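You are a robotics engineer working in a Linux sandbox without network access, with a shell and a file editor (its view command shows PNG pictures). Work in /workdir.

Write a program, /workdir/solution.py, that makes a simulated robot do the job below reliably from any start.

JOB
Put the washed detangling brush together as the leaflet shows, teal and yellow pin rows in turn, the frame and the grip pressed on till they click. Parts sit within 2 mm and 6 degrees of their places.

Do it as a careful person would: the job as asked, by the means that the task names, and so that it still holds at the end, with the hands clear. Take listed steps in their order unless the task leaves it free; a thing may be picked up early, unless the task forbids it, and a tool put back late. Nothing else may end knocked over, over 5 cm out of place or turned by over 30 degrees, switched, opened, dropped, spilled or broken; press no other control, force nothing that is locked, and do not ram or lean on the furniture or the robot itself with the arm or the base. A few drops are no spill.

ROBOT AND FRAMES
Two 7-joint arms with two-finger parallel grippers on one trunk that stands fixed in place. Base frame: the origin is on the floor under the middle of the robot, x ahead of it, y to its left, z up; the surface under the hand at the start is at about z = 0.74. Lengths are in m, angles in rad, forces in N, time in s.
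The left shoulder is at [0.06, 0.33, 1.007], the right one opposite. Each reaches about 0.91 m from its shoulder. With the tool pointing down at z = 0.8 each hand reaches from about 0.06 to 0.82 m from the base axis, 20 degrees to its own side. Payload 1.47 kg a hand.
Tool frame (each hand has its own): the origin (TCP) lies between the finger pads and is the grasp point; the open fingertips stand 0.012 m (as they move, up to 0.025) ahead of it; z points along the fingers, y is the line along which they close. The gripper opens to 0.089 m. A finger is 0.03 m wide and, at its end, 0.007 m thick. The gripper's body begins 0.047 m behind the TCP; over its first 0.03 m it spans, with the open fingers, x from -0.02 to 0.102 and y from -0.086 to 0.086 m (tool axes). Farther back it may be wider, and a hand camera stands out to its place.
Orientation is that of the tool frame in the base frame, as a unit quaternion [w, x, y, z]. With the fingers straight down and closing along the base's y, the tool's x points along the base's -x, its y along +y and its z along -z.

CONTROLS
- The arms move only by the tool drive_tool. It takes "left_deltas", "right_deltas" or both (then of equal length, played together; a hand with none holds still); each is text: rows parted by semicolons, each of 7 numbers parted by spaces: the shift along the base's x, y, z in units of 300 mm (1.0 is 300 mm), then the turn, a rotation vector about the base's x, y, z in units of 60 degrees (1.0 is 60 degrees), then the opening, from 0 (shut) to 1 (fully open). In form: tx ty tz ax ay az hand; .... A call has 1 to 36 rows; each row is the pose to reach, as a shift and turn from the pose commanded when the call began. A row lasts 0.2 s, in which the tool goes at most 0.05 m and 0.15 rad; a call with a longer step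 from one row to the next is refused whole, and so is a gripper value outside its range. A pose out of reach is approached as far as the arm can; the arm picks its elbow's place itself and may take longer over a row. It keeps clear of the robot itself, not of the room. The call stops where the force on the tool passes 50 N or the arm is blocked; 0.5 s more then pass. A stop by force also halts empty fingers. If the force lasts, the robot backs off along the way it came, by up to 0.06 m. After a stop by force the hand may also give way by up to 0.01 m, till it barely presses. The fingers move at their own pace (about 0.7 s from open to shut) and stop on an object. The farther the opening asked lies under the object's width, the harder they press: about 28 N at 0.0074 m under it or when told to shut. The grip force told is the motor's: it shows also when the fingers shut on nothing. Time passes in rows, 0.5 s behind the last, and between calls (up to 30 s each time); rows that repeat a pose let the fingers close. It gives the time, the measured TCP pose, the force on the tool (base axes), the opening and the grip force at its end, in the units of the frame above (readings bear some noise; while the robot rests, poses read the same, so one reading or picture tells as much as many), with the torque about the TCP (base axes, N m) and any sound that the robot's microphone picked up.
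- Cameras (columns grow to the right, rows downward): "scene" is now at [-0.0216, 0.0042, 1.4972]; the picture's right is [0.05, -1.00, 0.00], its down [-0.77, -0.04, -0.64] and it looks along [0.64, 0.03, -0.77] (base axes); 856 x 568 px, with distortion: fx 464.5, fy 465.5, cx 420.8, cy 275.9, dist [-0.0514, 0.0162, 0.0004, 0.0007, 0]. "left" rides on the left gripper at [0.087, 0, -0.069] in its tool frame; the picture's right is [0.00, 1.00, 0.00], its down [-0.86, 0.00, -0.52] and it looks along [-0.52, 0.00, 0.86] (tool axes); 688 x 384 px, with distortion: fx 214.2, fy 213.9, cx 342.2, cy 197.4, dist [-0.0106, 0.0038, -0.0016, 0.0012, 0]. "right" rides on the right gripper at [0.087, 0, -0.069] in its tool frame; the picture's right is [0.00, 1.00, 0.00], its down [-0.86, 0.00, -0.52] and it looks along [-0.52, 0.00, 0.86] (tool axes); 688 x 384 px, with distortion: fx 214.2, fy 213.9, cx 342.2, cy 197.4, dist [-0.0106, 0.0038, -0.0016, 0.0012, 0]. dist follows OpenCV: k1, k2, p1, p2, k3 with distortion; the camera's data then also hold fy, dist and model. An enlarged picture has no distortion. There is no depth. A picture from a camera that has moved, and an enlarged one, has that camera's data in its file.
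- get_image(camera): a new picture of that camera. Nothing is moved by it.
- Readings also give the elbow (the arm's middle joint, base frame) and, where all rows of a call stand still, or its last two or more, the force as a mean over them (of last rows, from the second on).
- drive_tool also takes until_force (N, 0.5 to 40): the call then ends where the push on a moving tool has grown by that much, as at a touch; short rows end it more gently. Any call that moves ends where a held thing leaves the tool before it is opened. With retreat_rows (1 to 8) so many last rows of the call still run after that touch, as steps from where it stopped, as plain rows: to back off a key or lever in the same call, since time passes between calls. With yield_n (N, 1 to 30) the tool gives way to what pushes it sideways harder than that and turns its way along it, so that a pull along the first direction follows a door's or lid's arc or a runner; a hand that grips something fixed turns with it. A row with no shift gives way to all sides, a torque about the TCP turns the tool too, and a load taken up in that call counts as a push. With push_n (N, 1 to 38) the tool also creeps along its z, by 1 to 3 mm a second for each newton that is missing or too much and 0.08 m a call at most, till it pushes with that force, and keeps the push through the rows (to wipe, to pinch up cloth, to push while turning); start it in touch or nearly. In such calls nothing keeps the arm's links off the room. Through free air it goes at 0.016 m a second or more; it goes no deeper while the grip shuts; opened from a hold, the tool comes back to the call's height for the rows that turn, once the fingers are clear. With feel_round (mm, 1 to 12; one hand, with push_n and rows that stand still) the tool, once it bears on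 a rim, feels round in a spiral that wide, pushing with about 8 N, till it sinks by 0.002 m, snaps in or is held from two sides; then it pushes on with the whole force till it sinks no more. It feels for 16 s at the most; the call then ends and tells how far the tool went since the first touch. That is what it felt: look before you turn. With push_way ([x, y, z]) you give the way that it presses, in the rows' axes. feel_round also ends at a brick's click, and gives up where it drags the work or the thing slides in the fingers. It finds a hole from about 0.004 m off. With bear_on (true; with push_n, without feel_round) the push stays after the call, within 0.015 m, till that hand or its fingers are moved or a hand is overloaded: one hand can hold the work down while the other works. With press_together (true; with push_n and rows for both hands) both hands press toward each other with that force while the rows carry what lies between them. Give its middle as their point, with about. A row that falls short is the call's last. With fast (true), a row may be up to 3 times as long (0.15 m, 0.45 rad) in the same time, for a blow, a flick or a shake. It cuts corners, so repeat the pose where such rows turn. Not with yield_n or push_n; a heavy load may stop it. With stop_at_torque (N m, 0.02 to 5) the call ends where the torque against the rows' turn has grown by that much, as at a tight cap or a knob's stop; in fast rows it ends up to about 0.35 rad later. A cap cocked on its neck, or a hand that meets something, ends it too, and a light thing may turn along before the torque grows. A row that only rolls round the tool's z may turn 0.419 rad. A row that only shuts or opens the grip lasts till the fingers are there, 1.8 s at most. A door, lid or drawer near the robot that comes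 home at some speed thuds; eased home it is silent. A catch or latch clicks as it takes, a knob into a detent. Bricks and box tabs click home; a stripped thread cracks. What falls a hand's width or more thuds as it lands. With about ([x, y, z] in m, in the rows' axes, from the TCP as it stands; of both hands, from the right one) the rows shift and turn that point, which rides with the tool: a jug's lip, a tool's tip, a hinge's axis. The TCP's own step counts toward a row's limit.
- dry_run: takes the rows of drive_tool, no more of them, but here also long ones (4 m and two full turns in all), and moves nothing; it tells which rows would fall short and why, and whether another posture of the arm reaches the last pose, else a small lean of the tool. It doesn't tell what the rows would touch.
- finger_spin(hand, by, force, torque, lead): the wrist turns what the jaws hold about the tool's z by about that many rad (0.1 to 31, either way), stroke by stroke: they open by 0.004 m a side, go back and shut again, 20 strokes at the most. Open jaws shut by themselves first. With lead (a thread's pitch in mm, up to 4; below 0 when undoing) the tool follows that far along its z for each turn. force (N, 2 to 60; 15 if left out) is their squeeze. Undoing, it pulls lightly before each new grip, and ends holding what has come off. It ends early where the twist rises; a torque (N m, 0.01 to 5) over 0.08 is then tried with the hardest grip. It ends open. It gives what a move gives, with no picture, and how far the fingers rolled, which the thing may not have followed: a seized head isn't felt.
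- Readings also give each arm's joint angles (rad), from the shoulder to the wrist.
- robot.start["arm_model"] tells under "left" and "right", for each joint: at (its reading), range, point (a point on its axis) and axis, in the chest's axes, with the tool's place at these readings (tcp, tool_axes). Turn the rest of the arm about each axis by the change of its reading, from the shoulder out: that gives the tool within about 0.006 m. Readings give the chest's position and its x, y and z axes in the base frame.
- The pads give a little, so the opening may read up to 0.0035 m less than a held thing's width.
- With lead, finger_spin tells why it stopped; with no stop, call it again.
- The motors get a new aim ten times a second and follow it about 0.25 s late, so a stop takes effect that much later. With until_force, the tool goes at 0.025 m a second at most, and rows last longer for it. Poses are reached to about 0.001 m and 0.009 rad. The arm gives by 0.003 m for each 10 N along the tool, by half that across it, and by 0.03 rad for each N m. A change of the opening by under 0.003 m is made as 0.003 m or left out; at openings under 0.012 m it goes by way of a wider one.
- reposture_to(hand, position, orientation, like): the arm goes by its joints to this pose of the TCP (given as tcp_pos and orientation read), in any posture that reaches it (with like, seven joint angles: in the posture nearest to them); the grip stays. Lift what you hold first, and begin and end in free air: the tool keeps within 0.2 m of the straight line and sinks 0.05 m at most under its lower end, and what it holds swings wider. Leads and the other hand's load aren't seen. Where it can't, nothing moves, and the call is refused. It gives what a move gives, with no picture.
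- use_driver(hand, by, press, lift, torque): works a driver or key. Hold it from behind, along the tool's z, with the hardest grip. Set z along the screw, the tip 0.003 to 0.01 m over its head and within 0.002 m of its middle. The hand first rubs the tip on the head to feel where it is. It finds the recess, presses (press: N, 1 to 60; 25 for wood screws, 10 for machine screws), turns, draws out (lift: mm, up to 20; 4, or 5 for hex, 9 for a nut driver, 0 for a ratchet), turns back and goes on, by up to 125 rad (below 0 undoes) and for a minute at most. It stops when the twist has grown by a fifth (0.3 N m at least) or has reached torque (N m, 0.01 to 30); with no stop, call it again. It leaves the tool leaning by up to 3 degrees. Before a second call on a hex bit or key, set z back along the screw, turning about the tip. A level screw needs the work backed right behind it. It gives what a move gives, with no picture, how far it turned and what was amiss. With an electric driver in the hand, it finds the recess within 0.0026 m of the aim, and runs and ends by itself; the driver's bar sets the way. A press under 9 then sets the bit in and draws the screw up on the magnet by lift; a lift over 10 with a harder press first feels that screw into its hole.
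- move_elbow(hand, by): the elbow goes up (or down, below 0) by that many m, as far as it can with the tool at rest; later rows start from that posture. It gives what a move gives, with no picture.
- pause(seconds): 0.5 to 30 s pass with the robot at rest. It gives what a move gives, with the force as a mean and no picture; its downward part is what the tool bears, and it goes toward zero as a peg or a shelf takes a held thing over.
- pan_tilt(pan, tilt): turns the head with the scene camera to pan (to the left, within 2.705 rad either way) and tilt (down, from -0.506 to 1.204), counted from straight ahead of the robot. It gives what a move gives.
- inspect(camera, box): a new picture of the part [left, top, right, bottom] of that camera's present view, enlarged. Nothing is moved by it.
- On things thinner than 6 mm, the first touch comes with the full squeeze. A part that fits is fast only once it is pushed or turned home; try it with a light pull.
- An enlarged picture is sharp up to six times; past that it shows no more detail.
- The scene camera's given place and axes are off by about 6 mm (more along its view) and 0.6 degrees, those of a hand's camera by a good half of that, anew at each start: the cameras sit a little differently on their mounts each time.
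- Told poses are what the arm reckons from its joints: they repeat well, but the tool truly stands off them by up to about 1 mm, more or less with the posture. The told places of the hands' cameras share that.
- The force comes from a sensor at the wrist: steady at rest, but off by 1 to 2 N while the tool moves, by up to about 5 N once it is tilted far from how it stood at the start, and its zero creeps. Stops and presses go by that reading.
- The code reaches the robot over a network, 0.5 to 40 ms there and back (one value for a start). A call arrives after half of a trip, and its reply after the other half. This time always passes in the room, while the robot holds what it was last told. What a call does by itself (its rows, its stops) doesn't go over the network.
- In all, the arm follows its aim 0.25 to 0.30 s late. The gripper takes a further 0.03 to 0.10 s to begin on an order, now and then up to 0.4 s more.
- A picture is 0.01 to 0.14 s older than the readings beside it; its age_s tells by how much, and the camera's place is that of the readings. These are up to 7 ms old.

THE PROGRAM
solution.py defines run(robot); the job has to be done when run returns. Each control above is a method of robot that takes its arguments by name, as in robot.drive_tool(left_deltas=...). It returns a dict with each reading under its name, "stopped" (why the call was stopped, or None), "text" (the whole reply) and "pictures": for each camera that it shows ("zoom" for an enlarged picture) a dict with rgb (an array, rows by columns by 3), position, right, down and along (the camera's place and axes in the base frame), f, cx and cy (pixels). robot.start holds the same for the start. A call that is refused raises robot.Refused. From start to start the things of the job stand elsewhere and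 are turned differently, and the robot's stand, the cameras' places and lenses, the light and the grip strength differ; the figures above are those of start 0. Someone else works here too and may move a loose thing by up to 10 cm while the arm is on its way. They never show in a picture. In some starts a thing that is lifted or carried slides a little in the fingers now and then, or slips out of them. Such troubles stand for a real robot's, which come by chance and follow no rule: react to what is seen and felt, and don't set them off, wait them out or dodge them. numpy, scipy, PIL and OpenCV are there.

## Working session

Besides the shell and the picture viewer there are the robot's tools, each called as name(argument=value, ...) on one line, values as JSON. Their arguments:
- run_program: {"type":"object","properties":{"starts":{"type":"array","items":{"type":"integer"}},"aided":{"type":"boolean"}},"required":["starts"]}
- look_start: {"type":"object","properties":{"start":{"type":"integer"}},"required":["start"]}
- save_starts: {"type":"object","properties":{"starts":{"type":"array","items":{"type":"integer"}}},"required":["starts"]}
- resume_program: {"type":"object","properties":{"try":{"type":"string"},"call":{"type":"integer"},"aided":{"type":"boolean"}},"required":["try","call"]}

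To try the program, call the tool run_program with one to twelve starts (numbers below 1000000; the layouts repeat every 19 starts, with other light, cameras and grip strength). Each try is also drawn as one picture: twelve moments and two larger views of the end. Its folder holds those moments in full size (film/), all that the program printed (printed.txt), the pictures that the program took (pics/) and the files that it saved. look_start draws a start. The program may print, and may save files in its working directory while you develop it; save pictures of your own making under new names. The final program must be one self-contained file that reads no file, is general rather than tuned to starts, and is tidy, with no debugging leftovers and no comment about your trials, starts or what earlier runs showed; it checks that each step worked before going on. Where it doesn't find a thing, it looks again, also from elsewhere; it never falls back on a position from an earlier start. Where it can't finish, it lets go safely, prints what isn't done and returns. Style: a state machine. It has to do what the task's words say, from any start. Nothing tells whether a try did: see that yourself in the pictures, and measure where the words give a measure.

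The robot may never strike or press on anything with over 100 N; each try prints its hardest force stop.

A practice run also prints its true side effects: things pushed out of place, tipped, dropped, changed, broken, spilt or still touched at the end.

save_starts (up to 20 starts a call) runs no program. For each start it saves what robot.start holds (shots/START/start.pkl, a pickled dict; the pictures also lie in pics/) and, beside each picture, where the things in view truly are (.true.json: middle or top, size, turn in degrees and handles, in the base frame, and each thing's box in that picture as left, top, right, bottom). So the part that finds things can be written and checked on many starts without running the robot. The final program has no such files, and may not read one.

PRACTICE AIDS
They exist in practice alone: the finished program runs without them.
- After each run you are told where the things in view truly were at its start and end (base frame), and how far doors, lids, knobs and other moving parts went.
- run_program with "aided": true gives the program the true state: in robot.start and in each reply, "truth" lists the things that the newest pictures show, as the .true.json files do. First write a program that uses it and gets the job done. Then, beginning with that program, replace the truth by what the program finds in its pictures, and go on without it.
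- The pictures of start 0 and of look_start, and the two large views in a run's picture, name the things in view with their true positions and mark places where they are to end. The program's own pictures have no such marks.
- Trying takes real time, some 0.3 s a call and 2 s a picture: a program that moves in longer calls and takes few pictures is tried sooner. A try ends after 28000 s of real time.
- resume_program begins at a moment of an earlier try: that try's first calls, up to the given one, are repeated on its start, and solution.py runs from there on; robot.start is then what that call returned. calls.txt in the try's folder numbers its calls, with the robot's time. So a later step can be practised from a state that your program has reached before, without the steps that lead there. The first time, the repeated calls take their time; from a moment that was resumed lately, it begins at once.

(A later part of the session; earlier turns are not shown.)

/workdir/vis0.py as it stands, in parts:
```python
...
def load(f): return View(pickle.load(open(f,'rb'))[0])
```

```bash
cd /workdir && tail -n +301 src/d_job.py
```

```text
        """Brings the fingertips just above this step's part, whose top is given; returns the tool's pose in touch."""
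        hand = self.hand
        hand.opening = 0.046 if self.kind is FRAME else 0.0
        tools = [raised(pose, tip_reach(hand.opening)) @ DOWN for pose in (top, top @ HALF_TURN)]
        tool = min(tools, key=lambda tool: abs(hand.twist(tool)))
        hand.travel(raised(tool, 0.04))
        hand.move(raised(tool, 6 * MM), 0.008)
        return tool

    def put_aside(self):
        """Sets the held part down on bare table; one that lies on its side, the way round that suits a hand-over."""
        hand, kind, grasp = self.hand, self.kind, self.grasp
        if kind is BACK:
            self.part = self.site
        else:
            place = self.spare_place(hand.sign)
            options = [kind.resting(grasp.laid, yaw * DEG, place, TABLE) for yaw in (0, 90, 180, 270)]
            self.part = min(options, key=lambda p: 6 * p[1, 2] * hand.sign + abs(p[1, 0]) + hand.strain(grasp.tool(p))
                            + abs(hand.twist(grasp.tool(p))) / 2)
        tool = grasp.tool(self.part)
        hand.travel(raised(tool, 0.02))
        hand.feel(raised(tool, -8 * MM), 4)

    def release(self, by=0.02):
        """Opens the fingers by so much and draws them back."""
        self.hand.set_opening(min(self.hand.gap + by, OPEN))
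        self.grasp = None
        self.hand.move(self.hand.aim @ shift(z=-0.025), 0.008)

    def look_again(self, place):
        """The state that seeks this step's part anew, beginning at a place."""
        self.leads[self.kind], self.spares[self.kind] = [place], []
        return self.retry(self.find)

    # ---- states

    def find(self):
        kind = self.kind
        if self.step.placed:
            return self.check
        self.obstacles = np.empty((0, 3))
        if self.spares[kind]:
            self.part, self.exact = self.spares[kind].pop(0), False
            return self.pick
        sightings = self.search(kind)
        if not sightings:
            return None
        self.part = sightings[0].pose
        if self.exact or (self.step.tries > 0 and kind is not BACK):
            self.obstacles = clutter(sightings[0].views, kind, self.part, self.known(kind))
        return self.pick

    def find_brush(self):
        self.leads[BACK] = [BACK.middle(self.brush)]
        sightings = self.search(BACK)
        if not sightings:
            return None
        self.brush = sightings[0].pose
        return self.retry(self.carry if self.grasp else self.find)

    def pick(self):
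        kind = self.kind
        if kind is not BACK and sits_at(kind, self.part, self.brush @ self.step.seat):
            self.step.placed = True
            return self.press
        hand, grasp = self.choose_grasp()
        self.use(hand)
        met = grasp.in_the_way(self.part, self.surroundings(), 2.5 * MM)
        if len(met) > 8 and kind not in ROWS:
            self.way = -0.02 * np.sign(met.mean()) * unit(grasp.tool(self.part)[:2, 1])
            return self.nudge
        hand.opening = OPEN
        hand.travel(grasp.tool(self.part) @ shift(z=-HOVER))
        self.leads[kind] = [kind.middle(self.part)]
        if not self.exact:
            sightings = self.sight(kind, kind.corners(self.part, 0.012))
            if not sightings:
                return self.retry(self.find)
            self.part, self.spares[kind] = sightings[0].pose, [s.pose for s in sightings[1:] if s.good]
            hand, grasp = self.choose_grasp()
            if hand.error(grasp.tool(self.part) @ shift(z=-HOVER)) > NEAR:
                return self.retry(self.pick)
        hand.opening = grasp.opening
        if not self.descend(grasp.tool(self.part) @ shift(z=-min(self.clearing(grasp), HOVER)), 5 * MM):
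            return self.retry(self.pick)
        view = hand.look(kind.corners(self.part, 0.008))
        sighting = measure(view, kind, self.part, Slack(0.3, 1, 1, 0.3) if self.exact else Slack(1.5, 2, 2, 1.5), self.assembly())
        if not sighting.likely or length(kind.middle(sighting.pose) - kind.middle(self.part)) > 3 * MM:
            return self.look_again(kind.middle(self.part))
        self.part = sighting.pose
        if kind is BACK:
            self.part = view.moved_along_sight(self.part[:3, 3], TABLE - kind.corners(self.part)[:, 2].min()) @ self.part
        tool = grasp.tool(self.part)
        if not self.descend(tool, 1.5 * MM):
            return self.retry(self.pick)
        hand.set_opening(0.0)
        self.grasp = grasp
        grasp.held = inverse(hand.pose) @ self.part
        if not self.holds():
            self.step.misses.append(tool)
            return self.let_go
        hand.move(raised(hand.aim, 0.02), 0.005)
        return self.carry

    def nudge(self):
        """Slides a part by its top, away from what keeps a finger off its side."""
        hand, kind = self.hand, self.kind
        middle, top = kind.middle(self.part), kind.corners(self.part)[:, 2].max()
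        tool = self.reach_over(shift(*middle[:2], top) @ turn(z=heading(self.part)))
        if hand.feel(raised(tool, -0.02), 4):
            hand.drive([hand.aim] * 3 + hand.path(shift(*self.way) @ hand.aim, 2 * MM), push_n=5)
            hand.aim = hand.pose
        hand.move(raised(hand.aim, 0.02), 0.008)
        return self.look_again(middle + [*self.way, 0])

    def carry(self):
        if not self.holds():
            return self.let_go
        if self.kind is not BACK and self.grasp.upright:
            return self.align
        return self.hand_over if self.grasp.passable else self.lay_down

    def lay_down(self):
        self.put_aside()
        if not self.holds():
            return self.let_go
        self.release()
        self.step.misses = []
        return self.calibrate if self.kind is BACK else self.look_again(self.kind.middle(self.part))

    def let_go(self):
        self.release(5 * MM)
        return self.look_again(np.r_[self.hand.pose[:2, 3], BOARD])

    def calibrate(self):
        for hand in (self.hand, self.other_hand):
            self.use(hand)
            hand.set_opening(OPEN)
            self.brush = hand.calibrate(self.part)
            if self.brush is None:
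                return self.look_again(BACK.middle(self.part))
        return self.next_step

    def hand_over(self):
        giver, taker, kind = self.hand, self.other_hand, self.kind
        tool = turn(x=-giver.sign * np.pi / 4) @ turn(z=-giver.sign * np.pi / 2) @ DOWN
        tool = shift(*np.r_[self.spare_place(LEFT), TABLE + 0.09] - kind.middle(tool @ self.grasp.held)) @ tool
        giver.travel(tool)
        if not self.holds():
            return self.let_go

        def taking(pose):
            options = [Grasp(kind, nearest_rest(pose, -tool[:3, 0]), yaw) for yaw in (0, np.pi)]
            return min(options, key=lambda g: abs(taker.twist(g.tool(pose))))

        part = giver.pose @ self.grasp.held
        grasp = taking(part)
        taker.set_opening(grasp.width + 0.04)
        taker.travel(grasp.tool(part) @ shift(z=-0.08))
        taker.move(grasp.tool(part) @ shift(z=-0.035), 0.015)
        view = taker.look(kind.corners(part, 0.012))
        slack = Slack(1.5, 3, 8, 1.5, tool[:3, 1])
        sighting = best_of(measure(view, kind, kind.rolled(part, roll), slack, [giver.fingers()])
                           for roll in ((0, 90, 180, 270) if kind is GRIP else (0,)))
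        if not sighting.good:
            raise Trouble("the part is not seen in the other hand")
        grasp = taking(sighting.pose)
        target = grasp.tool(sighting.pose)
        taker.opening = grasp.width + 0.012
        taker.move(target @ shift(z=-grasp.bite - 4 * MM), 0.01)
        if taker.feel(target, 5):
            raise Trouble("the fingers meet something")
        taker.set_opening(0.0)
        if not grasp.fills(taker.gap):
            raise Trouble("the other hand has not got the part")
        grasp.held = inverse(taker.pose) @ sighting.pose
        self.hand, self.grasp = taker, grasp
        giver.set_opening(min(giver.gap + 0.014, OPEN))
        giver.move(giver.aim @ shift(z=-0.065), 0.012)
        giver.park()
        return self.carry

    def align(self):
        hand, kind, grasp = self.hand, self.kind, self.grasp
        held = grasp.held
        hand.travel(grasp.tool(raised(self.seat(), 0.06)))
        for height in (0.038, kind.depth + 5 * MM):
            seat = self.seat()
            if not self.holds() or hand.feel(grasp.tool(raised(seat, height)), 7, 5 * MM):
                return self.withdraw
            part = hand.pose @ held
            base = self.step.base.corners(self.brush) if kind is not GRIP else kind.corners(seat, 0.02)
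            view = hand.look(np.vstack([kind.corners(part, 0.006), base]))
            still, slid = (measure(view, kind, part, Slack(0.7, across, about, 0.7, hand.pose[:3, 1]), self.assembly())
                           for across, about in ((0.5, 0.7), (3, 6)))
            rise = (kind.middle(slid.pose) - kind.middle(still.pose))[2]
            sighting = slid if slid.score > still.score + 0.08 and rise < 1.5 * MM else still
            if not sighting.likely:
                return self.lay_down
            grasp.held = inverse(hand.pose) @ sighting.pose
            if not self.measure_brush(view, self.step.base, self.in_hand()):
                return self.find_brush
        return self.insert

    def insert(self):
        hand, kind, grasp, seat = self.hand, self.kind, self.grasp, self.seat()
        hand.move(grasp.tool(raised(seat, kind.depth + 2 * MM)), 0.005)
        end = grasp.tool(seat)
        if kind is YELLOW_ROW:
            end[2, 3] = seat[2, 3] + TEAL_ROW.height - FINGER_STEP + tip_reach(hand.gap)
        hand.clicked = False
        hand.feel(raised(end, -2 * MM), 8)
        self.step.loose &= not hand.clicked
        if hand.pose[2, 3] - end[2, 3] > (1.5 * MM if kind is YELLOW_ROW else kind.depth - 1.4 * MM):
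            return self.withdraw
        self.step.placed = True
        self.release(4 * MM if kind in ROWS else 0.012)
        return self.check

    def withdraw(self):
        """Lifts a part that has met something, to aim anew or to take it afresh. A row's slot may be taken."""
        if not self.holds():
            return self.let_go
        self.hand.move(raised(self.hand.aim, 0.012), 0.005)
        if self.step.tries % 2 == 0:
            return self.retry(self.align)
        self.step.placed = self.kind in ROWS
        return self.lay_down

    def check(self):
        """Looks whether the part sits in its place and, with a row, whether the earlier rows still do."""
        hand, kind, step = self.hand, self.kind, self.step
        doubtful = [step] + [earlier for earlier in self.done if earlier.kind in ROWS and kind in ROWS]
        box = BACK.corners(self.brush, 6 * MM) if kind in (FRAME, GRIP) else apply(self.brush, HEAD)
        found = False
        for yaw in (180, 90, 270):
            hand.opening = OPEN
            hand.travel(hand.viewing(box.mean(0), 0.17, yaw * DEG))
            view = hand.look(box)
            if self.measure_brush(view, BACK, [(kind.shape, self.brush @ step.seat)]):
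                found, doubtful = True, [each for each in doubtful if not self.is_seated(view, each)]
            if not doubtful:
                return self.press
        if not found:
            return self.find_brush
        if step not in doubtful:
            self.done.append(self.todo.pop(0))
        self.todo[:0] = [each for each in doubtful if each is not step]
        self.done = [each for each in self.done if each not in doubtful]
        self.step.placed = False
        return self.look_again(self.kind.middle(self.brush @ self.step.seat))

    def press(self):
        """Presses a part that has to click, harder each time."""
        hand, kind, step = self.hand, self.kind, self.step
        if not step.loose or step.pushes == len(PUSHES):
            return self.next_step
        tool = self.reach_over(self.brush @ step.seat @ shift(z=kind.height))
        force, step.pushes, hand.clicked = PUSHES[step.pushes], step.pushes + 1, False
        hand.drive(hand.path(raised(tool, -0.029), 1 * MM), **{"until_force": force} if force else {})
        step.loose = not hand.clicked
        hand.move(raised(hand.aim, 0.025), 0.008)
        return self.check

    def next_step(self):
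        self.done.append(self.todo.pop(0))
        return self.find if self.todo else None

    def recover(self):
        """Draws the hands back after a move that went wrong."""
        hand, other = self.hand, self.other_hand
        if not other.parked:
            other.set_opening(min(max(other.opening, other.gap + 0.012), OPEN))
            other.drive(other.path(other.aim @ shift(z=-0.06), 0.012))
            other.park()
        if self.grasp and not self.holds():
            return self.let_go
        hand.drive(hand.path(raised(hand.aim, 0.03), 0.01))
        if self.grasp:
            return self.carry if self.step.tries % 3 else self.lay_down
        return self.find


def run(robot):
    Job(robot).run()
```

```bash
cd /workdir && cat src/z_dev.py && cat build.sh lg.sh seq.py devlib.py && python3 seq.py 027
```

```text
# ================================================================ DEV ONLY
ONLY = ONLY_LIST
DROP = DROP_LIST
CAP = 1700 if DROP else 1100
import pickle, os, time, functools, traceback
_log = open("log.txt", "w") if os.path.basename(os.getcwd())[:3].isdigit() else open("/tmp/log.txt", "w")
np.set_printoptions(precision=1, suppress=True, linewidth=250)
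_G = dict(n=0, view=None, fits=[], truth=None, job=None, t=0, depth=0)
_NAMES = {"brush back": "brush back", "slotted pad": "slotted pad", "teal pin row": "long pin row", "yellow pin row": "short pin row", "frame": "grey frame", "handle grip": "handle grip"}
_KINDS = [BACK, PAD, TEAL_ROW, YELLOW_ROW, FRAME, GRIP]
def say(*a):
    print(*a, file=_log, flush=True)
def _flush():
    v = _G["view"]
    if v is None: return
    im = np.clip(v.image[..., ::-1] * 1.4, 0, 255).astype(np.uint8).copy()
    cs, _ = cv2.findContours(v.paint(v.fingers).astype(np.uint8), cv2.RETR_LIST, cv2.CHAIN_APPROX_SIMPLE)
    cv2.drawContours(im, cs, -1, (255, 100, 0), 1)
    for s, others in _G["fits"]:
        P = s.kind.shape.points[v.edge_points(s.kind.shape, s.pose, others)]
        for u in v.pixels(apply(s.pose, P)): cv2.circle(im, tuple(int(a) for a in np.clip(u, -999, 999) * 16), 8, (0, 0, 255) if s.good else (255, 0, 255), -1, cv2.LINE_AA, 4)
    cv2.putText(im, "%d %s" % (v.n, v.label), (4, 16), 0, 0.55, (255, 255, 255), 1, cv2.LINE_AA)
    os.makedirs("ov", exist_ok=True); cv2.imwrite("ov/%03d.jpg" % v.n, im)
    pickle.dump(dict(picture=v.picture, correction=inverse(v.told) @ v.pose, fingers=v.finger_args, calls=v.calls, truth=v.truth, label=v.label), open("ov/%03d.pkl" % v.n, "wb"))
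    _G["view"], _G["fits"] = None, []
def _pack(x):
    if isinstance(x, Kind): return ("KIND", _KINDS.index(x))
    if isinstance(x, Shape):
        k = [k for k in _KINDS if k.shape is x]
        return ("SHAPE", _KINDS.index(k[0])) if k else ("FINGERS", x.gap)
    if isinstance(x, Slack): return ("SLACK", x.along, x.across, x.about, x.off, x.axis)
    if isinstance(x, (list, tuple)): return [_pack(i) for i in x]
    return x
_fs = fingers_shape
def fingers_shape(gap):
    s = _fs(gap); s.gap = gap; return s
_vi = View.__init__
def _view_init(self, picture, correction=np.eye(4), fingers=()):
    _flush(); _vi(self, picture, correction, fingers)
    _G["n"] += 1; self.n, self.picture, self.calls, self.truth, self.label = _G["n"], picture, [], _G["truth"], _G.get("label", "")
    self.finger_args = _pack(list(fingers)); _G["view"] = self
View.__init__ = _view_init
def _desc(s):
    text = "%s %s y%.1f l%.1f s%.2f c%.2f" % (s.kind.name, s.kind.middle(s.pose) * 1e3, heading(s.pose) / DEG, lean(s.pose) / DEG, s.support, s.cover)
    T = [t for t in _G["truth"] or [] if t["name"] == _NAMES[s.kind.name]]
    if T:
        d = s.kind.middle(s.pose) - [t["centre"] for t in T]; i = length(d, axis=1).argmin(); text += " err %s tilt %s" % (d[i] * 1e3, T[i]["tilt"])
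    return text + ("" if s.good else " BAD")
def _wrap_vision(name, others_at):
    f = globals()[name]
    def g(views, *a, **k):
        _G["depth"] += 1
        try: r = f(views, *a, **k)
        finally: _G["depth"] -= 1
        view = np.atleast_1d(views)[-1]
        if not _G["depth"]:
            view.calls.append((name, _pack(a), k)); others = a[others_at] if len(a) > others_at else ()
            for s in (r if isinstance(r, list) else [r]):
                say("      v%d %s %s" % (view.n, name, _desc(s)))
                if view is _G["view"]: _G["fits"].append((s, others))
            if r == []: say("      v%d %s %s: none" % (view.n, name, a[0].name))
        return r
    globals()[name] = g
_wrap_vision("fit", 3); _wrap_vision("measure", 3); _wrap_vision("detect", 2); _wrap_vision("examine", 2)
_feel = Hand.feel
def _feel2(self, target, force, *a, **k):
    r = _feel(self, target, force, *a, **k)
    say("      feel %s %gN -> %s short %s gap %.1f" % (self.side, force, r, (self.pose - target)[:3, 3] * 1e3, self.gap * 1e3)); return r
Hand.feel = _feel2
_cal = Hand.calibrate
def _cal2(self, back):
    r = _cal(self, back); c = six_of(self.correction)
    say("      calib", self.side, c[:3] * 1e3, (c[3:] / DEG).round(2).tolist(), None if r is None else (r[:3, 3] * 1e3, round(heading(r) / DEG, 2)), "res %.2f" % _G.get("res", -1)); return r
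Hand.calibrate = _cal2
_lsq = least_squares
def least_squares(*a, **k):
    r = _lsq(*a, **k); _G["res"] = np.abs(r.fun).max(); return r
def _links(start, d, side):
    m = start["arm_model"][side]; T = np.eye(4); out = []
    for p, a, q0, q in zip(m["point"], m["axis"], m["at"], d[side + "_joint angles"]):
        out.append(apply(T, p)); T = T @ shift(*p) @ turn(*np.multiply(a, q - q0)) @ shift(*-np.array(p))
    P = np.array(out) + [0, 0, 1.007]
    return np.vstack([P[2:], [P[4] - 0.3425 * _axis_pose(start, d, side)[:3, 2]]])
def _axis_pose(start, d, side):
    m = start["arm_model"][side]; T = np.eye(4)
    for p, a, q0, q in list(zip(m["point"], m["axis"], m["at"], d[side + "_joint angles"]))[:4]:
        T = T @ shift(*p) @ turn(*np.multiply(a, q - q0)) @ shift(*-np.array(p))
    R = np.eye(4); R[:3, 2] = T[:3, :3] @ m["axis"][4]; return R
class _Robot:
    def __init__(self, robot): self._r = robot; self.start = robot.start; self.Refused = robot.Refused; self.count = 0
    def __getattr__(self, name):
        def call(**k):
            self.count += 1; _G["call"] = self.count
            d = getattr(self._r, name)(**k)
            if d.get("pictures"): _G["truth"] = d.get("truth")
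            _G["t"] = d.get("t", _G["t"])
            if "right_joint angles" in d:
                y = _links(self.start, d, "right")[:, 1].min(); _G["y"] = y
                if y < _G.get("ymin", (0,))[0]: _G["ymin"] = (round(float(y), 3), self.count, _G.get("label", "")[:16])
            extra = [l for l in d["text"].split("\n") if not l.startswith(("left_", "right_", "chest", "head", "t:", "left joints", "right joints")) and "changed by as much" not in l and not l.startswith(("stops so far", "hardest press"))]
            if extra and name not in ("inspect", "get_image"): say("      >>", " | ".join(extra)[:300])
            return d
        return call
def _wrap_state(name):
    f = getattr(Job, name)
    def g(self):
        h = self.hand; _G["label"] = "%s %s" % (name, self.step.words if self.todo else "")
        say("%5.0f c%d %s [%s] try %s %s gap %.1f" % (_G["t"], _G.get("call", 0), name.upper(), self.step.words if self.todo else "", self.step.tries if self.todo else "", h.side, h.gap * 1e3))
        if _G["t"] > CAP and name not in ("let_go",): say("      !! time cap"); return None
        try: return f(self)
        except Exception as e:
            say("      !!", type(e).__name__, e)
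            if not isinstance(e, Trouble): traceback.print_exc(file=_log); _log.flush()
            raise
    g.__name__ = name; setattr(Job, name, g)
for _name in STATE_NAMES:
    _wrap_state(_name)
_choose = Job.choose_grasp
def _choose2(self):
    hand, g = _choose(self); t = g.tool(self.part)
    say("      grasp %s %s w%.0f room %.1f pitch %.0f held %s awk %.1f way %d hold %.1f" % (hand.side, "upright" if g.upright else "passable" if g.passable else "other", g.width * 1e3, g.room * 1e3, g.pitch / DEG, g.held[:3, 3] * 1e3, self.awkwardness(hand, t), len(g.in_the_way(self.part, self.surroundings())), g.hold * 1e3))
    return hand, g
Job.choose_grasp = _choose2
if DROP:
    _align = Job.align
    def _align2(self):
        step, hand = self.step, self.hand
        rng = _G.setdefault("rng", np.random.default_rng(abs(hash(os.getcwd())) % 2 ** 32))
        if step.kind.name.split()[-1] in DROP and step.tries < 3 and not getattr(step, "dropped", 0) and self.holds():
            step.dropped = 1; u = rng.random(); target = self.grasp.tool(raised(self.seat(), 0.038))
            top = raised(target, max(0, TRAVEL - target[2, 3]))
            if u < 0.65:
                hand.move(raised(hand.aim, max(0.001, TRAVEL - hand.aim[2, 3]) * (1 if u > 0.1 else rng.random())), 0.02)
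                poses = hand.path(top, 0.04); k = int(rng.integers(0, max(1, len(poses) - 2))) if u > 0.1 else 0
                hand.drive(poses[:k]); poses = poses[k:k + 3] if u > 0.1 else [raised(hand.aim, 0.01)]
            else:
                hand.travel(shift(*rng.normal(0, 0.008, 2)) @ (top if u < 0.85 else target)); poses = [raised(hand.aim, -0.004)]
            say("      >> DROP u=%.2f at %s" % (u, hand.pose[:3, 3] * 1e3))
            hand.opening = min(hand.gap + 0.008, OPEN); hand.drive(poses); hand.set_opening(0.0)
            raise Trouble("dropped on purpose")
        return _align(self)
    Job.align = _align2
def _judge(job):
    T = _G["truth"] or []; B = [t for t in T if t["name"] == "brush back"]
    if not B: return
    back = shift(*B[0]["centre"]) @ turn(z=B[0]["yaw"] * DEG) @ shift(*-BACK.shape.middle); out = []
    for s in leaflet()[1:]:
        want = s.kind.middle(back @ s.seat); C = [t for t in T if t["name"] == _NAMES[s.kind.name]]
        if not C: out.append("%s unseen" % s.words); continue
        t = min(C, key=lambda t: length(t["centre"] - want)); d = (t["centre"] - want) * 1e3
        if length(d[:2]) > 2.2 or not -1.2 < d[2] < 0.7 or t["tilt"] > 4: out.append("%s off %s tilt %s" % (s.words, d, t["tilt"]))
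    say("JUDGE", out or "all in place")
def run(robot):
    t0 = time.process_time()
    try:
        job = _G["job"] = Job(_Robot(robot))
        if ONLY: job.todo = [s for s in job.todo if s.kind.name.split()[-1] in ONLY]
        job.run()
        _G["truth"] = job.robot.inspect(camera="scene", box=[200, 200, 650, 500]).get("truth"); _judge(job)
        say('END todo', [s.words for s in job.todo])
    finally:
        _flush(); say("ELBOW", _G.get("ymin")); say("cpu %.0f" % (time.process_time() - t0))
#!/bin/sh
cd /workdir
cat src/a_shapes.py src/b_vision.py src/c_hand.py src/d_job.py > solution.py
if [ "$1" = dev ]; then
  python3 - <<'PY'
import re,os
job=open('src/d_job.py').read(); names=re.findall(r"    def (\w+)\(self\):", job[job.index("# ---- states"):])
dev=open("src/z_dev.py").read().replace("STATE_NAMES",repr(names)).replace("ONLY_LIST",repr(os.environ.get("ONLY","").split())).replace("DROP_LIST",repr(os.environ.get("DROP","").split()))
open('solution.py','a').write(dev)
PY
fi
python3 -c "import solution" && wc -l solution.py
#!/bin/sh
# lg.sh run from to : compact log
sed -n "$2,$3p" runs/$1/log.txt | grep -v "measure brush\|measure slotted\|!! Trouble\| CARRY \|NEXT_STEP\| RECOVER \|feel .* False\|${4:-@@@}" | sed 's/yellow pin row/Y/g; s/teal pin row/T/g; s/ in slot//; s/the commanded pose is now the measured one//; s/  */ /g; s/\[ /[/g; s/stopped in //; s/ right / R /; s/ left / L /' | cut -c1-115
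import re,sys,glob
# seq.py NNN [all] : one line per step that needed more than the plain sequence
for d in sorted(glob.glob('/workdir/runs/%s_start*'%sys.argv[1]),key=lambda d:int(d.split('start')[-1])):
    L=open(d+'/log.txt').read().split('\n'); cur=None; seq=[]; t=0; out=[]
    def flush():
        s=' '.join(seq)
        if cur and any(k in s for k in ('LG','WD','!','ex','SLIP','NUDGE','FIND_B','p p','BAD')) or cur and s.count('p ')>1+('grip' in cur): out.append('  %s%s L%d %s'%(cur[:2],cur[-1] if 'row' in cur else '',l0,s[:330]))
    for i,l in enumerate(L):
        m=re.match(r'\s*(\d+) c(\d+) (\w+) \[(.*)\] try',l)
        if m:
            t=m[1]
            if m[4]!=cur: flush(); cur=m[4]; seq=[]; l0=i+1
            if m[3] not in ('CARRY','PRESS','NEXT_STEP','RECOVER','FIND'): seq.append({'PICK':'p','LET_GO':'LG','LAY_DOWN':'lay','HAND_OVER':'HO','ALIGN':'al','INSERT':'in','CHECK':'ck','WITHDRAW':'WD','CALIBRATE':'cal'}.get(m[3],m[3]))
        elif 'DROP' in l: seq.append('*')
        elif '>>' in l and 'left the tool' in l: seq.append('SLIP')
        elif '>>' in l and 'passed its limit' in l and 'snap' not in l: seq.append('!50N')
        elif '!!' in l and 'purpose' not in l and 'left the' not in l and 'passed its' not in l: seq.append('!'+'_'.join(l.split()[1:5])[:22])
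        elif ' examine ' in l:
            e=re.search(r' l(\d+)\.',l); seq.append('ex%s'%(e[1] if e else '-'))
        elif 'grasp ' in l:
            w=re.search(r' w\d+',l)[0].strip()
            if seq[-1]!=w: seq.append(w)
    flush()
    j=[l for l in L if l.startswith('JUDGE')]; e=[l for l in L if l.startswith('END')]; el=[l for l in L if l.startswith('ELBOW')]
    print('==',d.split('/')[-1],'t',t,'snaps',sum('heard: snap' in l for l in L),(e or ['NO END'])[0][:50],(j or [''])[0][:90] if len(sys.argv)>2 else '',(el or [''])[0][:13]); print('\n'.join(out))
import pickle,time,glob,json,sys
exec(''.join(open('/workdir/src/'+f).read() for f in ('a_shapes.py','b_vision.py','c_hand.py','d_job.py')))
np.set_printoptions(precision=2,suppress=True,linewidth=200)
NAMES={'brush back':BACK,'slotted pad':PAD,'long pin row':TEAL_ROW,'short pin row':YELLOW_ROW,'grey frame':FRAME,'handle grip':GRIP}
KINDS=[BACK,PAD,TEAL_ROW,YELLOW_ROW,FRAME,GRIP]
def unpack(x):
    if isinstance(x,tuple):
        if x[0]=='KIND': return KINDS[x[1]]
        if x[0]=='SHAPE': return KINDS[x[1]].shape
        if x[0]=='FINGERS': return fingers_shape(x[1])
        if x[0]=='SLACK': return Slack(*x[1:])
    if isinstance(x,list): return [unpack(i) for i in x]
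    return x
def load(run,n):
    d=pickle.load(open(glob.glob(f'/workdir/runs/{run}*/ov/{n:03d}.pkl')[0] if not str(run).startswith('/') else run,'rb'))
    v=View(d['picture'],d['correction'],unpack(d['fingers'])); v.truth=d['truth']; v.label=d['label']; v.raw=d['picture']['rgb']
    v.calls=[(name,unpack(a),k) for name,a,k in d['calls']]
    return v
def redo(v,i=0):
    name,a,k=v.calls[i]; r=globals()[name](v,*a,**k); others=a[2 if name=='detect' else 3] if len(a)>(2 if name=='detect' else 3) else ()
    return (r if isinstance(r,list) else [r]),others
def overlay(view,sights,others=(),sc=1,gain=1.4,crop=None):
    im=cv2.resize(np.clip(view.raw[...,::-1]*gain,0,255).astype(np.uint8),None,fx=sc,fy=sc,interpolation=cv2.INTER_CUBIC)
    cs,_=cv2.findContours(view.paint(view.fingers).astype(np.uint8),cv2.RETR_LIST,cv2.CHAIN_APPROX_SIMPLE)
    cv2.drawContours(im,[(c*sc).astype(np.int32) for c in cs],-1,(255,100,0),1)
    for s in sights:
        P=s.kind.shape.points[view.edge_points(s.kind.shape,s.pose,others)]
        for u in view.pixels(apply(s.pose,P)): cv2.circle(im,tuple(int(a) for a in ((u+0.5)*sc-0.5)*16),8,(0,0,255),-1,cv2.LINE_AA,4)
    if crop is not None: im=im[int(crop[1]*sc):int(crop[3]*sc),int(crop[0]*sc):int(crop[2]*sc)]
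    return im
def sheet(ims,cols,out='/workdir/pics/a.png'):
    h=max(i.shape[0] for i in ims); w=max(i.shape[1] for i in ims); rows=-(-len(ims)//cols); S=np.zeros((rows*h,cols*w,3),np.uint8)
    for k,i in enumerate(ims): S[k//cols*h:k//cols*h+i.shape[0],k%cols*w:k%cols*w+i.shape[1]]=i
    cv2.imwrite(out,S)
def truth_of(v,kind): return [t for t in v.truth or [] if NAMES.get(t['name']) is kind]
def desc(s,v=None):
    e=''
    if v is not None and truth_of(v,s.kind):
        d=s.kind.middle(s.pose)-[t['centre'] for t in truth_of(v,s.kind)]; e=' err %s'%(d[length(d,axis=1).argmin()]*1e3).round(1)
    return '%s %s y%.1f l%.1f s%.2f c%.2f%s'%(s.kind.name,(s.kind.middle(s.pose)*1e3).round(1),heading(s.pose)/DEG,lean(s.pose)/DEG,s.support,s.cover,e)
== 027_start32 t 1706 snaps 0 END todo ['teal pin row in slot 7', 'yellow pin ro  ELBOW (-0.432
  br L1 p w60 p w60 lay SLIP LG p w60 lay cal
  te1 L74 p w5 * LG ex88 p w40 p w40 p w40 p w41 p w41 p w33 p w33 p w41 p w41 p w41 p w34 p w31 ex89 p w31 lay ex89 p w42 HO al in ck
  te3 L190 ex3 p w5 * LG ex0 p w5 al in ck
  te5 L227 p w5 * LG ex57 p w5 ex77 p w37 ex58 p w5 LG ex61 p w5 LG ex61 p w5 LG ex78 p w36 ex77 p w37 ex62 p w5 LG ex66 p w5 LG ex63 p w5 LG ex78 p w30 ex90 p w31 lay ex90 p w42 HO al in ck
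  te7 L367 p w42 ex90 p w42 HO * LG ex90 p w42 HO al in ck
  ye2 L421 p w5 * LG ex93 p w24 lay ex86 p w42 HO al in ck
  ye4 L481 ex0 p w5 SLIP LG ex0 p w5 * LG ex32 p w35 lay ex29 p w42 lay ex70 p w42 lay ex84 p w42 HO SLIP LG ex88 p w42 HO al in ck
  te5 L583 ex12 p w5 al in ck
  te7 L616 ex88 p w42 !time_cap
== 027_start34 t 1296 snaps 0 END todo []  ELBOW (-0.551
  pa L29 p w48 SLIP LG p w48 al in ck
  te1 L68 p w5 * LG ex0 p w5 al in ck
  te3 L108 p w5 * LG ex1 p w5 al in ck
  te5 L148 p w5 * LG ex0 p w5 SLIP LG ex0 p w5 al in ck
  te7 L200 p w5 * LG ex91 p w31 lay ex88 p w42 HO SLIP LG ex0 p w5 al in ck
  ye2 L265 p w5 * LG ex52 p w35 p w35 p w35 p w34 p w34 LG ex73 p w24 lay ex73 p w42 lay ex72 p w42 lay ex74 p w42 HO al in ck
  te1 L374 ex89 p w42 HO al in ck
  ye4 L407 ex0 p w5 * LG ex1 p
  ye6 L424 ex3 p w5 * LG ex104 p w5 lay ex88 p w42 HO SLIP LG ex88 p w42 HO al in ck
== 027_start39 t 920 snaps 0 END todo ['brush back laid out', 'pad in the back'  ELBOW (-0.431
  br L1 p w60 lay cal p w60 lay cal p w60 lay cal p w60 lay cal p w60 lay cal p w60 lay cal p w60 lay cal p w60 lay cal p w60 lay cal p w60 lay cal p w60 lay cal p w60 lay cal p w60 lay cal p w60 lay cal p w60 lay cal p w60 lay cal p w60 lay cal p w60 lay cal p w60 lay cal p w60 lay cal
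== 027_start41 t 1178 snaps 0 END todo ['teal pin row in slot 7', 'yellow pin ro  ELBOW (-0.537
  te1 L56 p w5 * LG ex100 p w5 lay ex89 p w42 HO al in ck
  te3 L111 p w5 * LG ex3 p w5 al in ck
  te5 L153 p w5 * LG ex89 p w31 lay ex82 p w42 p w42 p w31 p w31 p w34 lay ex89 p w42 HO al in ck
  te7 L237 ex89 p w5 LG ex148 p w5 !OutOfReach_the_left_ha ex92 p w5 !OutOfReach_the_left_ha ex145 p w5 !OutOfReach_the_left_ha ex146 p w5 !OutOfReach_the_left_ha ex92 p w5 LG ex124 p w5 LG ex143 p w5 !OutOfReach_the_left_ha !OutOfReach_the_left_ha !OutOfReach_the_left_ha ex146 p w5 !OutOfReach_the_left_ha ex116 p w5 LG ex145 p w5 !OutOfRe
```

```bash
cd /workdir && ./lg.sh 027_start41 153 262; ls runs/027_start41; cat runs/027_start41/printed.txt | tail -5
```

```text
 377 c240 FIND [T 5] try 0 R gap 88.8
 v59 detect T [576.2 -284.3 763.5] y1.8 l0.5 s0.63 c0.87 err [1.2 -0.3 0.5] tilt 0
 381 c244 PICK [T 5] try 0 R gap 88.8
 grasp R upright w5 room 9.0 pitch 0 held [8. -0. 43.6] awk 0.0 way 0 hold 8.5
 v60 detect T [575.6 -283.1 763.6] y1.8 l0.7 s0.63 c0.97 err [0.6 0.9 0.6] tilt 0
 grasp R upright w5 room 9.0 pitch 0 held [8. -0. 43.6] awk 0.0 way 0 hold 8.5
 v61 measure T [575.6 -283. 764.4] y1.9 l0.5 s0.79 c0.99 err [0.6 1. 1.4] tilt 0
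 >> DROP u=0.33 at [503.7 -187. 849.8]
 395 c256 LET_GO [T 5] try 1 R gap 0.0
 397 c258 FIND [T 5] try 2 R gap 4.0
 v64 examine T [466.8 -160.2 740.9] y-168.3 l89.6 s0.51 c1.00 err [-0.2 -0.2 -1.1] tilt 91
 404 c264 PICK [T 5] try 2 R gap 88.8
 grasp R other w31 room 9.0 pitch 0 held [8. 15.5 21.6] awk 0.0 way 0 hold 4.5
 v65 measure T [466.1 -160.9 741.2] y-168.3 l89.8 s0.89 c1.00 err [-0.9 -0.9 -0.8] tilt 91
 424 c271 LAY_DOWN [T 5] try 2 R gap 30.7
 feel R 4N -> True short [-0. -0.1 6.6] gap 30.7
 436 c279 FIND [T 5] try 3 R gap 49.9
 v68 examine T [399.3 -168.8 740.5] y179.7 l82.3 s0.50 c0.97 err [0.3 -0.8 -1.5] tilt 91
 444 c286 PICK [T 5] try 3 R gap 88.8
 grasp R passable w42 room 9.0 pitch 0 held [-5.9 0. 19.7] awk 0.0 way 0 hold 5.9
 v69 measure T [398.3 -169. 740.9] y-178.5 l82.4 s0.57 c0.84 err [-0.7 -1. -1.1] tilt 91
 feel R 6N -> True short [0.9 -0.2 2.4] gap 60.0
 466 c292 PICK [T 5] try 4 R gap 60.0
 grasp R passable w42 room 1.5 pitch 0 held [-5.9 0. 19.9] awk 0.0 way 0 hold 5.9
 v70 measure T [398.6 -169.1 741.1] y-178.5 l82.5 s0.58 c0.84 err [-0.4 -1.1 -0.9] tilt 91
 feel R 6N -> True short [0.3 0.2 4. ] gap 45.1
 472 c297 PICK [T 5] try 5 R gap 45.1
 grasp R other w31 room 9.0 pitch 0 held [4. 15.5 21.6] awk 0.0 way 0 hold 4.3
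 v71 measure T [398.9 -167.8 741.2] y-179.4 l82.6 s0.57 c0.94 err [-0.1 0.2 -0.8] tilt 91
 feel R 6N -> True short [-0.3 -0.9 4.3] gap 48.8
 483 c304 PICK [T 5] try 6 R gap 48.8
 grasp R other w31 room 1.5 pitch 0 held [4. 15.5 21.6] awk 0.0 way 0 hold 4.3
 v72 measure T [399.1 -167.8 741.1] y-179.5 l82.6 s0.60 c0.93 err [0.1 0.2 -0.9] tilt 91
 feel R 6N -> True short [0.1 -0.2 4.9] gap 33.6
 490 c309 PICK [T 5] try 7 R gap 33.6
 grasp R other w34 room 9.0 pitch 0 held [-26. -0.1 20.9] awk 0.0 way 3 hold 8.9
 v73 measure T [399. -169.6 741.8] y179.7 l82.9 s0.70 c0.98 err [0. -1.6 -0.2] tilt 91
 503 c317 LAY_DOWN [T 5] try 7 R gap 33.9
 >> R hand out of reach, approached as far as the arm can: row 1
 feel R 4N -> True short [0.2 0.1 4.9] gap 33.9
 512 c322 FIND [T 5] try 8 R gap 54.1
 v76 examine T [398.8 -167. 740.1] y179.8 l89.1 s0.63 c1.00 err [-0.2 -1. -1.9] tilt 91
 521 c329 PICK [T 5] try 8 R gap 88.8
 grasp R passable w42 room 9.0 pitch 0 held [-6. 0. 20.2] awk 0.0 way 0 hold 5.5
 v77 measure T [398.8 -165.8 741.2] y-179.6 l89.2 s0.68 c0.97 err [-0.2 0.2 -0.8] tilt 91
 543 c336 HAND_OVER [T 5] try 8 R gap 41.9
 v78 measure T [400.8 279.9 832. ] y-179.4 l45.6 s0.89 c1.00 err [1.8 -0.1 1. ] tilt 45
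 564 c349 ALIGN [T 5] try 8 L gap 4.5
 v79 measure T [385. 10.9 804.6] y-179.3 l0.3 s0.84 c1.00 err [2. -0.1 1.6] tilt 1
 v79 measure T [386.9 10.9 809.1] y-179.1 l4.5 s0.85 c1.00 err [3.9 -0.1 6.1] tilt 1
 v80 measure T [386. 9.9 779.3] y-178.4 l0.5 s0.87 c0.97 err [2. -0.1 1.3] tilt 1
 v80 measure T [386. 9.9 780.3] y-178.4 l1.9 s0.87 c1.00 err [2. -0.1 2.3] tilt 1
 570 c354 INSERT [T 5] try 8 L gap 4.5
 577 c358 CHECK [T 5] try 8 L gap 8.0
 v81 fit T [385.1 10.9 765.9] y-179.1 l0.7 s0.40 c0.99 err [0.1 0.9 -1.1] tilt 0 BAD
 v81 fit T [385.5 -41.2 766.5] y-179.8 l0.5 s0.47 c1.00 err [0.5 0.8 -0.5] tilt 0
 v81 fit T [385.6 -15.6 766.3] y-179.7 l2.0 s0.45 c0.99 err [0.6 0.4 -0.7] tilt 0 BAD
 581 c362 PRESS [T 5] try 8 L gap 88.8
 581 c362 FIND [T 7] try 0 L gap 88.8
 v86 examine T [727.7 346.4 751.5] y61.9 l89.5 s0.54 c0.90 err [342.7 336.4 -15.5] tilt 0
 602 c377 PICK [T 7] try 0 L gap 88.8
 grasp L other w5 room 9.0 pitch 0 held [15.5 0. 39.7] awk 0.0 way 7 hold 6.0
 v87 measure T [727.5 346.8 751.6] y61.8 l89.5 s0.45 c1.00 err [342.5 336.8 -15.4] tilt 0 BAD
 622 c384 LET_GO [T 7] try 0 L gap 0.0
 624 c386 FIND [T 7] try 1 L gap 4.0
 v90 examine T [725.4 349.9 752.3] y-37.9 l148.1 s0.37 c0.96 err [340.4 339.9 -14.7] tilt 0 BAD
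 633 c395 PICK [T 7] try 1 L gap 88.8
 grasp L other w5 room 9.0 pitch -12 held [2.4 0. 21.2] awk 0.4 way 2 hold 6.8
 >> L hand out of reach, approached as far as the arm can: row 7 (row 7: the arm is stretched; short by 0.004 m and
 >> L hand out of reach, approached as far as the arm can: row 1 (row 1: the arm is stretched; short by 0.002 m and
 >> L hand out of reach, approached as far as the arm can: row 1 (row 1: the arm is stretched; short by 0.002 m and
 !! OutOfReach the L hand does not get there
 >> L hand out of reach, approached as far as the arm can: row 3 (row 3: the arm is stretched; short by 0.008 m and
 649 c400 FIND [T 7] try 2 L gap 88.8
 v94 examine T [730.8 346.5 752.6] y51.3 l92.5 s0.45 c0.90 err [345.8 336.5 -14.4] tilt 0 BAD
 662 c412 PICK [T 7] try 2 L gap 88.8
 grasp L other w5 room 9.0 pitch -24 held [28.3 -0. 30.3] awk 1.2 way 0 hold 4.4
 >> L hand out of reach, approached as far as the arm can: row 7 (row 7: the arm is stretched; short by 0.003 m and
 >> L hand out of reach, approached as far as the arm can: row 1 (row 1: the arm is stretched; short by 0.002 m and
 >> L hand out of reach, approached as far as the arm can: row 1 (row 1: the arm is stretched; short by 0.002 m and
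 !! OutOfReach the L hand does not get there
calls.txt
film
film.png
log.txt
ov
pics
printed.txt
solution.py
Not done: teal pin row in slot 7; yellow pin row in slot 2; yellow pin row in slot 4; yellow pin row in slot 6
```

```bash
cd /workdir && cat > t20.py <<'E'
import pickle,glob,sys
run=sys.argv[1]; name=sys.argv[2]; last=None
for f in sorted(glob.glob(f'/workdir/runs/{run}/ov/*.pkl'))[int(sys.argv[3])-1:int(sys.argv[4])]:
    d=pickle.load(open(f,'rb')); T=[(tuple(int(round(c*1000)) for c in t['centre']),t['tilt']) for t in d['truth'] or [] if t['name']==name]
    if T!=last: print(f[-7:-4],d['label'][:28],T)
    last=T
E
python3 t20.py 027_start41 "long pin row" 1 86 | cut -c1-190
```

```text
001 find brush back laid out [((570, -119, 763), 0), ((571, -174, 763), 0), ((573, -229, 763), 0), ((575, -284, 763), 0)]
031 find teal pin row in slot 1 [((301, -52, 759), 100), ((571, -174, 763), 0), ((573, -229, 763), 0), ((575, -284, 763), 0)]
036 find teal pin row in slot 1 [((403, -167, 742), 91), ((571, -174, 763), 0), ((573, -229, 763), 0), ((575, -284, 763), 0)]
040 hand_over teal pin row in sl [((399, 279, 830), 46), ((571, -174, 763), 0), ((573, -229, 763), 0), ((575, -284, 763), 0)]
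041 align teal pin row in slot 1 [((384, -40, 802), 1), ((571, -174, 763), 0), ((573, -229, 763), 0), ((575, -284, 763), 0)]
042 align teal pin row in slot 1 [((383, -41, 777), 2), ((571, -174, 763), 0), ((573, -229, 763), 0), ((575, -284, 763), 0)]
043 check teal pin row in slot 1 [((383, -42, 767), 0), ((571, -174, 763), 0), ((573, -229, 763), 0), ((575, -284, 763), 0)]
048 find teal pin row in slot 3 [((383, -42, 767), 0), ((197, -38, 48), 91), ((573, -229, 763), 0), ((575, -284, 763), 0)]
055 align teal pin row in slot 3 [((383, -42, 767), 0), ((197, -38, 48), 91), ((386, -16, 806), 1), ((575, -284, 763), 0)]
056 align teal pin row in slot 3 [((383, -42, 767), 0), ((197, -38, 48), 91), ((384, -17, 780), 1), ((575, -284, 763), 0)]
057 check teal pin row in slot 3 [((385, -42, 767), 0), ((197, -38, 48), 91), ((385, -16, 767), 0), ((575, -284, 763), 0)]
062 find teal pin row in slot 5 [((385, -42, 767), 0), ((197, -38, 48), 91), ((385, -16, 767), 0), ((467, -160, 742), 91)]
066 find teal pin row in slot 5 [((385, -42, 767), 0), ((197, -38, 48), 91), ((385, -16, 767), 0), ((399, -168, 742), 91)]
074 find teal pin row in slot 5 [((385, -42, 767), 0), ((197, -38, 48), 91), ((385, -16, 767), 0), ((399, -166, 742), 91)]
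078 hand_over teal pin row in sl [((385, -42, 767), 0), ((197, -38, 48), 91), ((385, -16, 767), 0), ((399, 280, 831), 45)]
079 align teal pin row in slot 5 [((385, -42, 767), 0), ((197, -38, 48), 91), ((385, -16, 767), 0), ((383, 11, 803), 1)]
080 align teal pin row in slot 5 [((385, -42, 767), 0), ((197, -38, 48), 91), ((385, -16, 767), 0), ((384, 10, 778), 1)]
081 check teal pin row in slot 5 [((385, -42, 767), 0), ((197, -38, 48), 91), ((385, -16, 767), 0), ((385, 10, 767), 0)]
```

View /workdir/runs/027_start41/film.png

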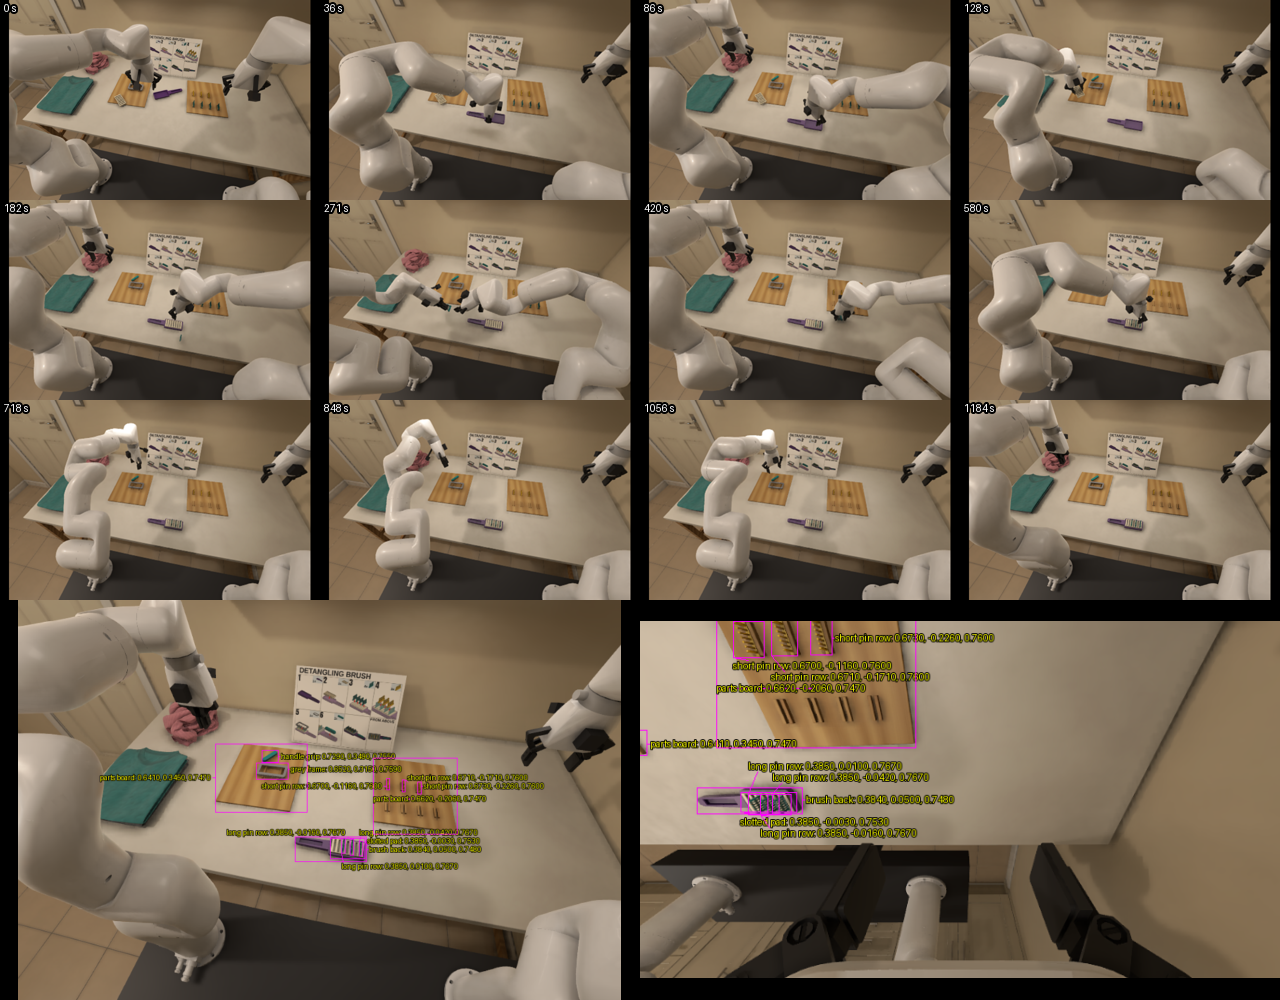

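```bash
cd /workdir && ./lg.sh 027_start41 56 75; ./lg.sh 027_start41 111 135; grep -h "left the tool" runs/0{17,19,21,23,24,26,27}_*/log.txt | grep ">>" | wc -l; python3 - <<'E'
import json,glob
for s in (0,3,7):
    T=json.load(open(glob.glob(f'/workdir/shots/{s}/pics/*scene.true.json')[0]))
    T=T if isinstance(T,list) else T.get('things',T)
    print([(t['name'],t.get('centre') or t.get('top'),t.get('size')) for t in T if 'row' not in t['name']][:12])
E
```

```text
 148 c98 FIND [T 1] try 0 L gap 88.8
 v28 detect T [570.6 -119.5 763.5] y2.1 l0.6 s0.61 c0.95 err [0.6 -0.5 0.5] tilt 0
 v28 detect T [571.7 -234.3 763.5] y0.2 l1.7 s0.63 c0.91 err [-1.3 -5.3 0.5] tilt 0
 v28 detect T [572.7 -174.5 763.5] y2.0 l0.4 s0.60 c0.83 err [1.7 -0.5 0.5] tilt 0
 160 c107 PICK [T 1] try 0 R gap 88.8
 grasp R upright w5 room 9.0 pitch 0 held [8. -0. 43.6] awk 0.0 way 0 hold 8.5
 v29 detect T [569.5 -119.2 763.6] y2.1 l0.5 s0.67 c0.97 err [-0.5 -0.2 0.6] tilt 0
 v29 detect T [571.6 -174.3 763.6] y2.0 l0.4 s0.65 c0.86 err [0.6 -0.3 0.6] tilt 0
 grasp R upright w5 room 9.0 pitch 0 held [8. -0. 43.6] awk 0.0 way 0 hold 8.5
 v30 measure T [570.3 -119.6 764.3] y2.0 l0.5 s0.80 c0.98 err [0.3 -0.6 1.3] tilt 0
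 >> DROP u=0.90 at [373.9 -51.1 832.7]
 178 c120 LET_GO [T 1] try 1 R gap 0.0
 180 c122 FIND [T 1] try 2 R gap 4.0
 v34 examine T [301.3 -52.9 758.2] y4.7 l100.2 s0.72 c0.98 err [0.3 -0.9 -0.8] tilt 100
 187 c129 PICK [T 1] try 2 R gap 88.8
 293 c183 FIND [T 3] try 0 L gap 88.8
 v45 detect T [577.1 -233.2 763.6] y5.9 l2.6 s0.52 c0.83 err [4.1 -4.2 0.6] tilt 0
 v45 detect T [572.9 -174.3 763.5] y2.4 l0.4 s0.55 c0.72 err [1.9 -0.3 0.5] tilt 0
 300 c188 PICK [T 3] try 0 R gap 88.8
 grasp R upright w5 room 9.0 pitch 0 held [8. -0. 43.6] awk 0.0 way 0 hold 8.5
 v46 detect T [571.5 -174.6 763.6] y1.9 l0.2 s0.66 c1.00 err [0.5 -0.6 0.6] tilt 0
 v46 detect T [573.7 -229.8 763.6] y1.9 l0.5 s0.69 c0.87 err [0.7 -0.8 0.6] tilt 0
 grasp R upright w5 room 9.0 pitch 0 held [8. -0. 43.6] awk 0.0 way 0 hold 8.5
 v47 measure T [571.8 -174. 764.2] y2.2 l0.2 s0.76 c1.00 err [0.8 0. 1.2] tilt 0
 >> DROP u=0.82 at [372.9 -13.8 849.3]
 >> heard: thud, thud
 320 c202 LET_GO [T 3] try 1 R gap 0.0
 323 c204 FIND [T 3] try 2 R gap 4.0
 v53 examine T [573.5 -228.6 762.6] y1.9 l3.7 s0.43 c0.85 err [0.5 0.4 -0.4] tilt 0 BAD
 340 c218 PICK [T 3] try 2 R gap 88.3
 grasp R upright w5 room 9.0 pitch 0 held [8. -0. 43.6] awk 0.0 way 0 hold 8.5
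 v54 measure T [572.6 -229. 762.8] y1.6 l3.3 s0.44 c0.90 err [-0.4 0. -0.2] tilt 0 BAD
30
[('brush back', [0.582, 0.053, 0.748], [0.219, 0.06, 0.015]), ('slotted pad', [0.479, 0.253, 0.753], [0.098, 0.048, 0.011]), ('grey frame', [0.585, 0.314, 0.759], [0.112, 0.06, 0.009]), ('handle grip', [0.729, 0.314, 0.755], [0.069, 0.013, 0.016]), ('parts board', [0.57, 0.342, 0.747], [0.27, 0.31, 0.015]), ('parts board', [0.612, -0.227, 0.747], [0.27, 0.31, 0.015])]
[('brush back', [0.646, 0.066, 0.748], [0.219, 0.06, 0.015]), ('slotted pad', [0.512, 0.388, 0.753], [0.098, 0.048, 0.011]), ('grey frame', [0.652, 0.315, 0.759], [0.112, 0.06, 0.009]), ('handle grip', [0.727, 0.347, 0.755], [0.069, 0.013, 0.016]), ('parts board', [0.641, 0.345, 0.747], [0.27, 0.31, 0.015]), ('parts board', [0.662, -0.206, 0.747], [0.27, 0.31, 0.015])]
[('brush back', [0.631, 0.075, 0.748], [0.219, 0.06, 0.015]), ('slotted pad', [0.449, 0.297, 0.752], [0.098, 0.048, 0.011]), ('grey frame', [0.625, 0.319, 0.759], [0.112, 0.06, 0.009]), ('handle grip', [0.738, 0.35, 0.755], [0.069, 0.013, 0.016]), ('parts board', [0.595, -0.2, 0.747], [0.27, 0.31, 0.015]), ('parts board', [0.616, 0.349, 0.747], [0.27, 0.31, 0.015])]
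```

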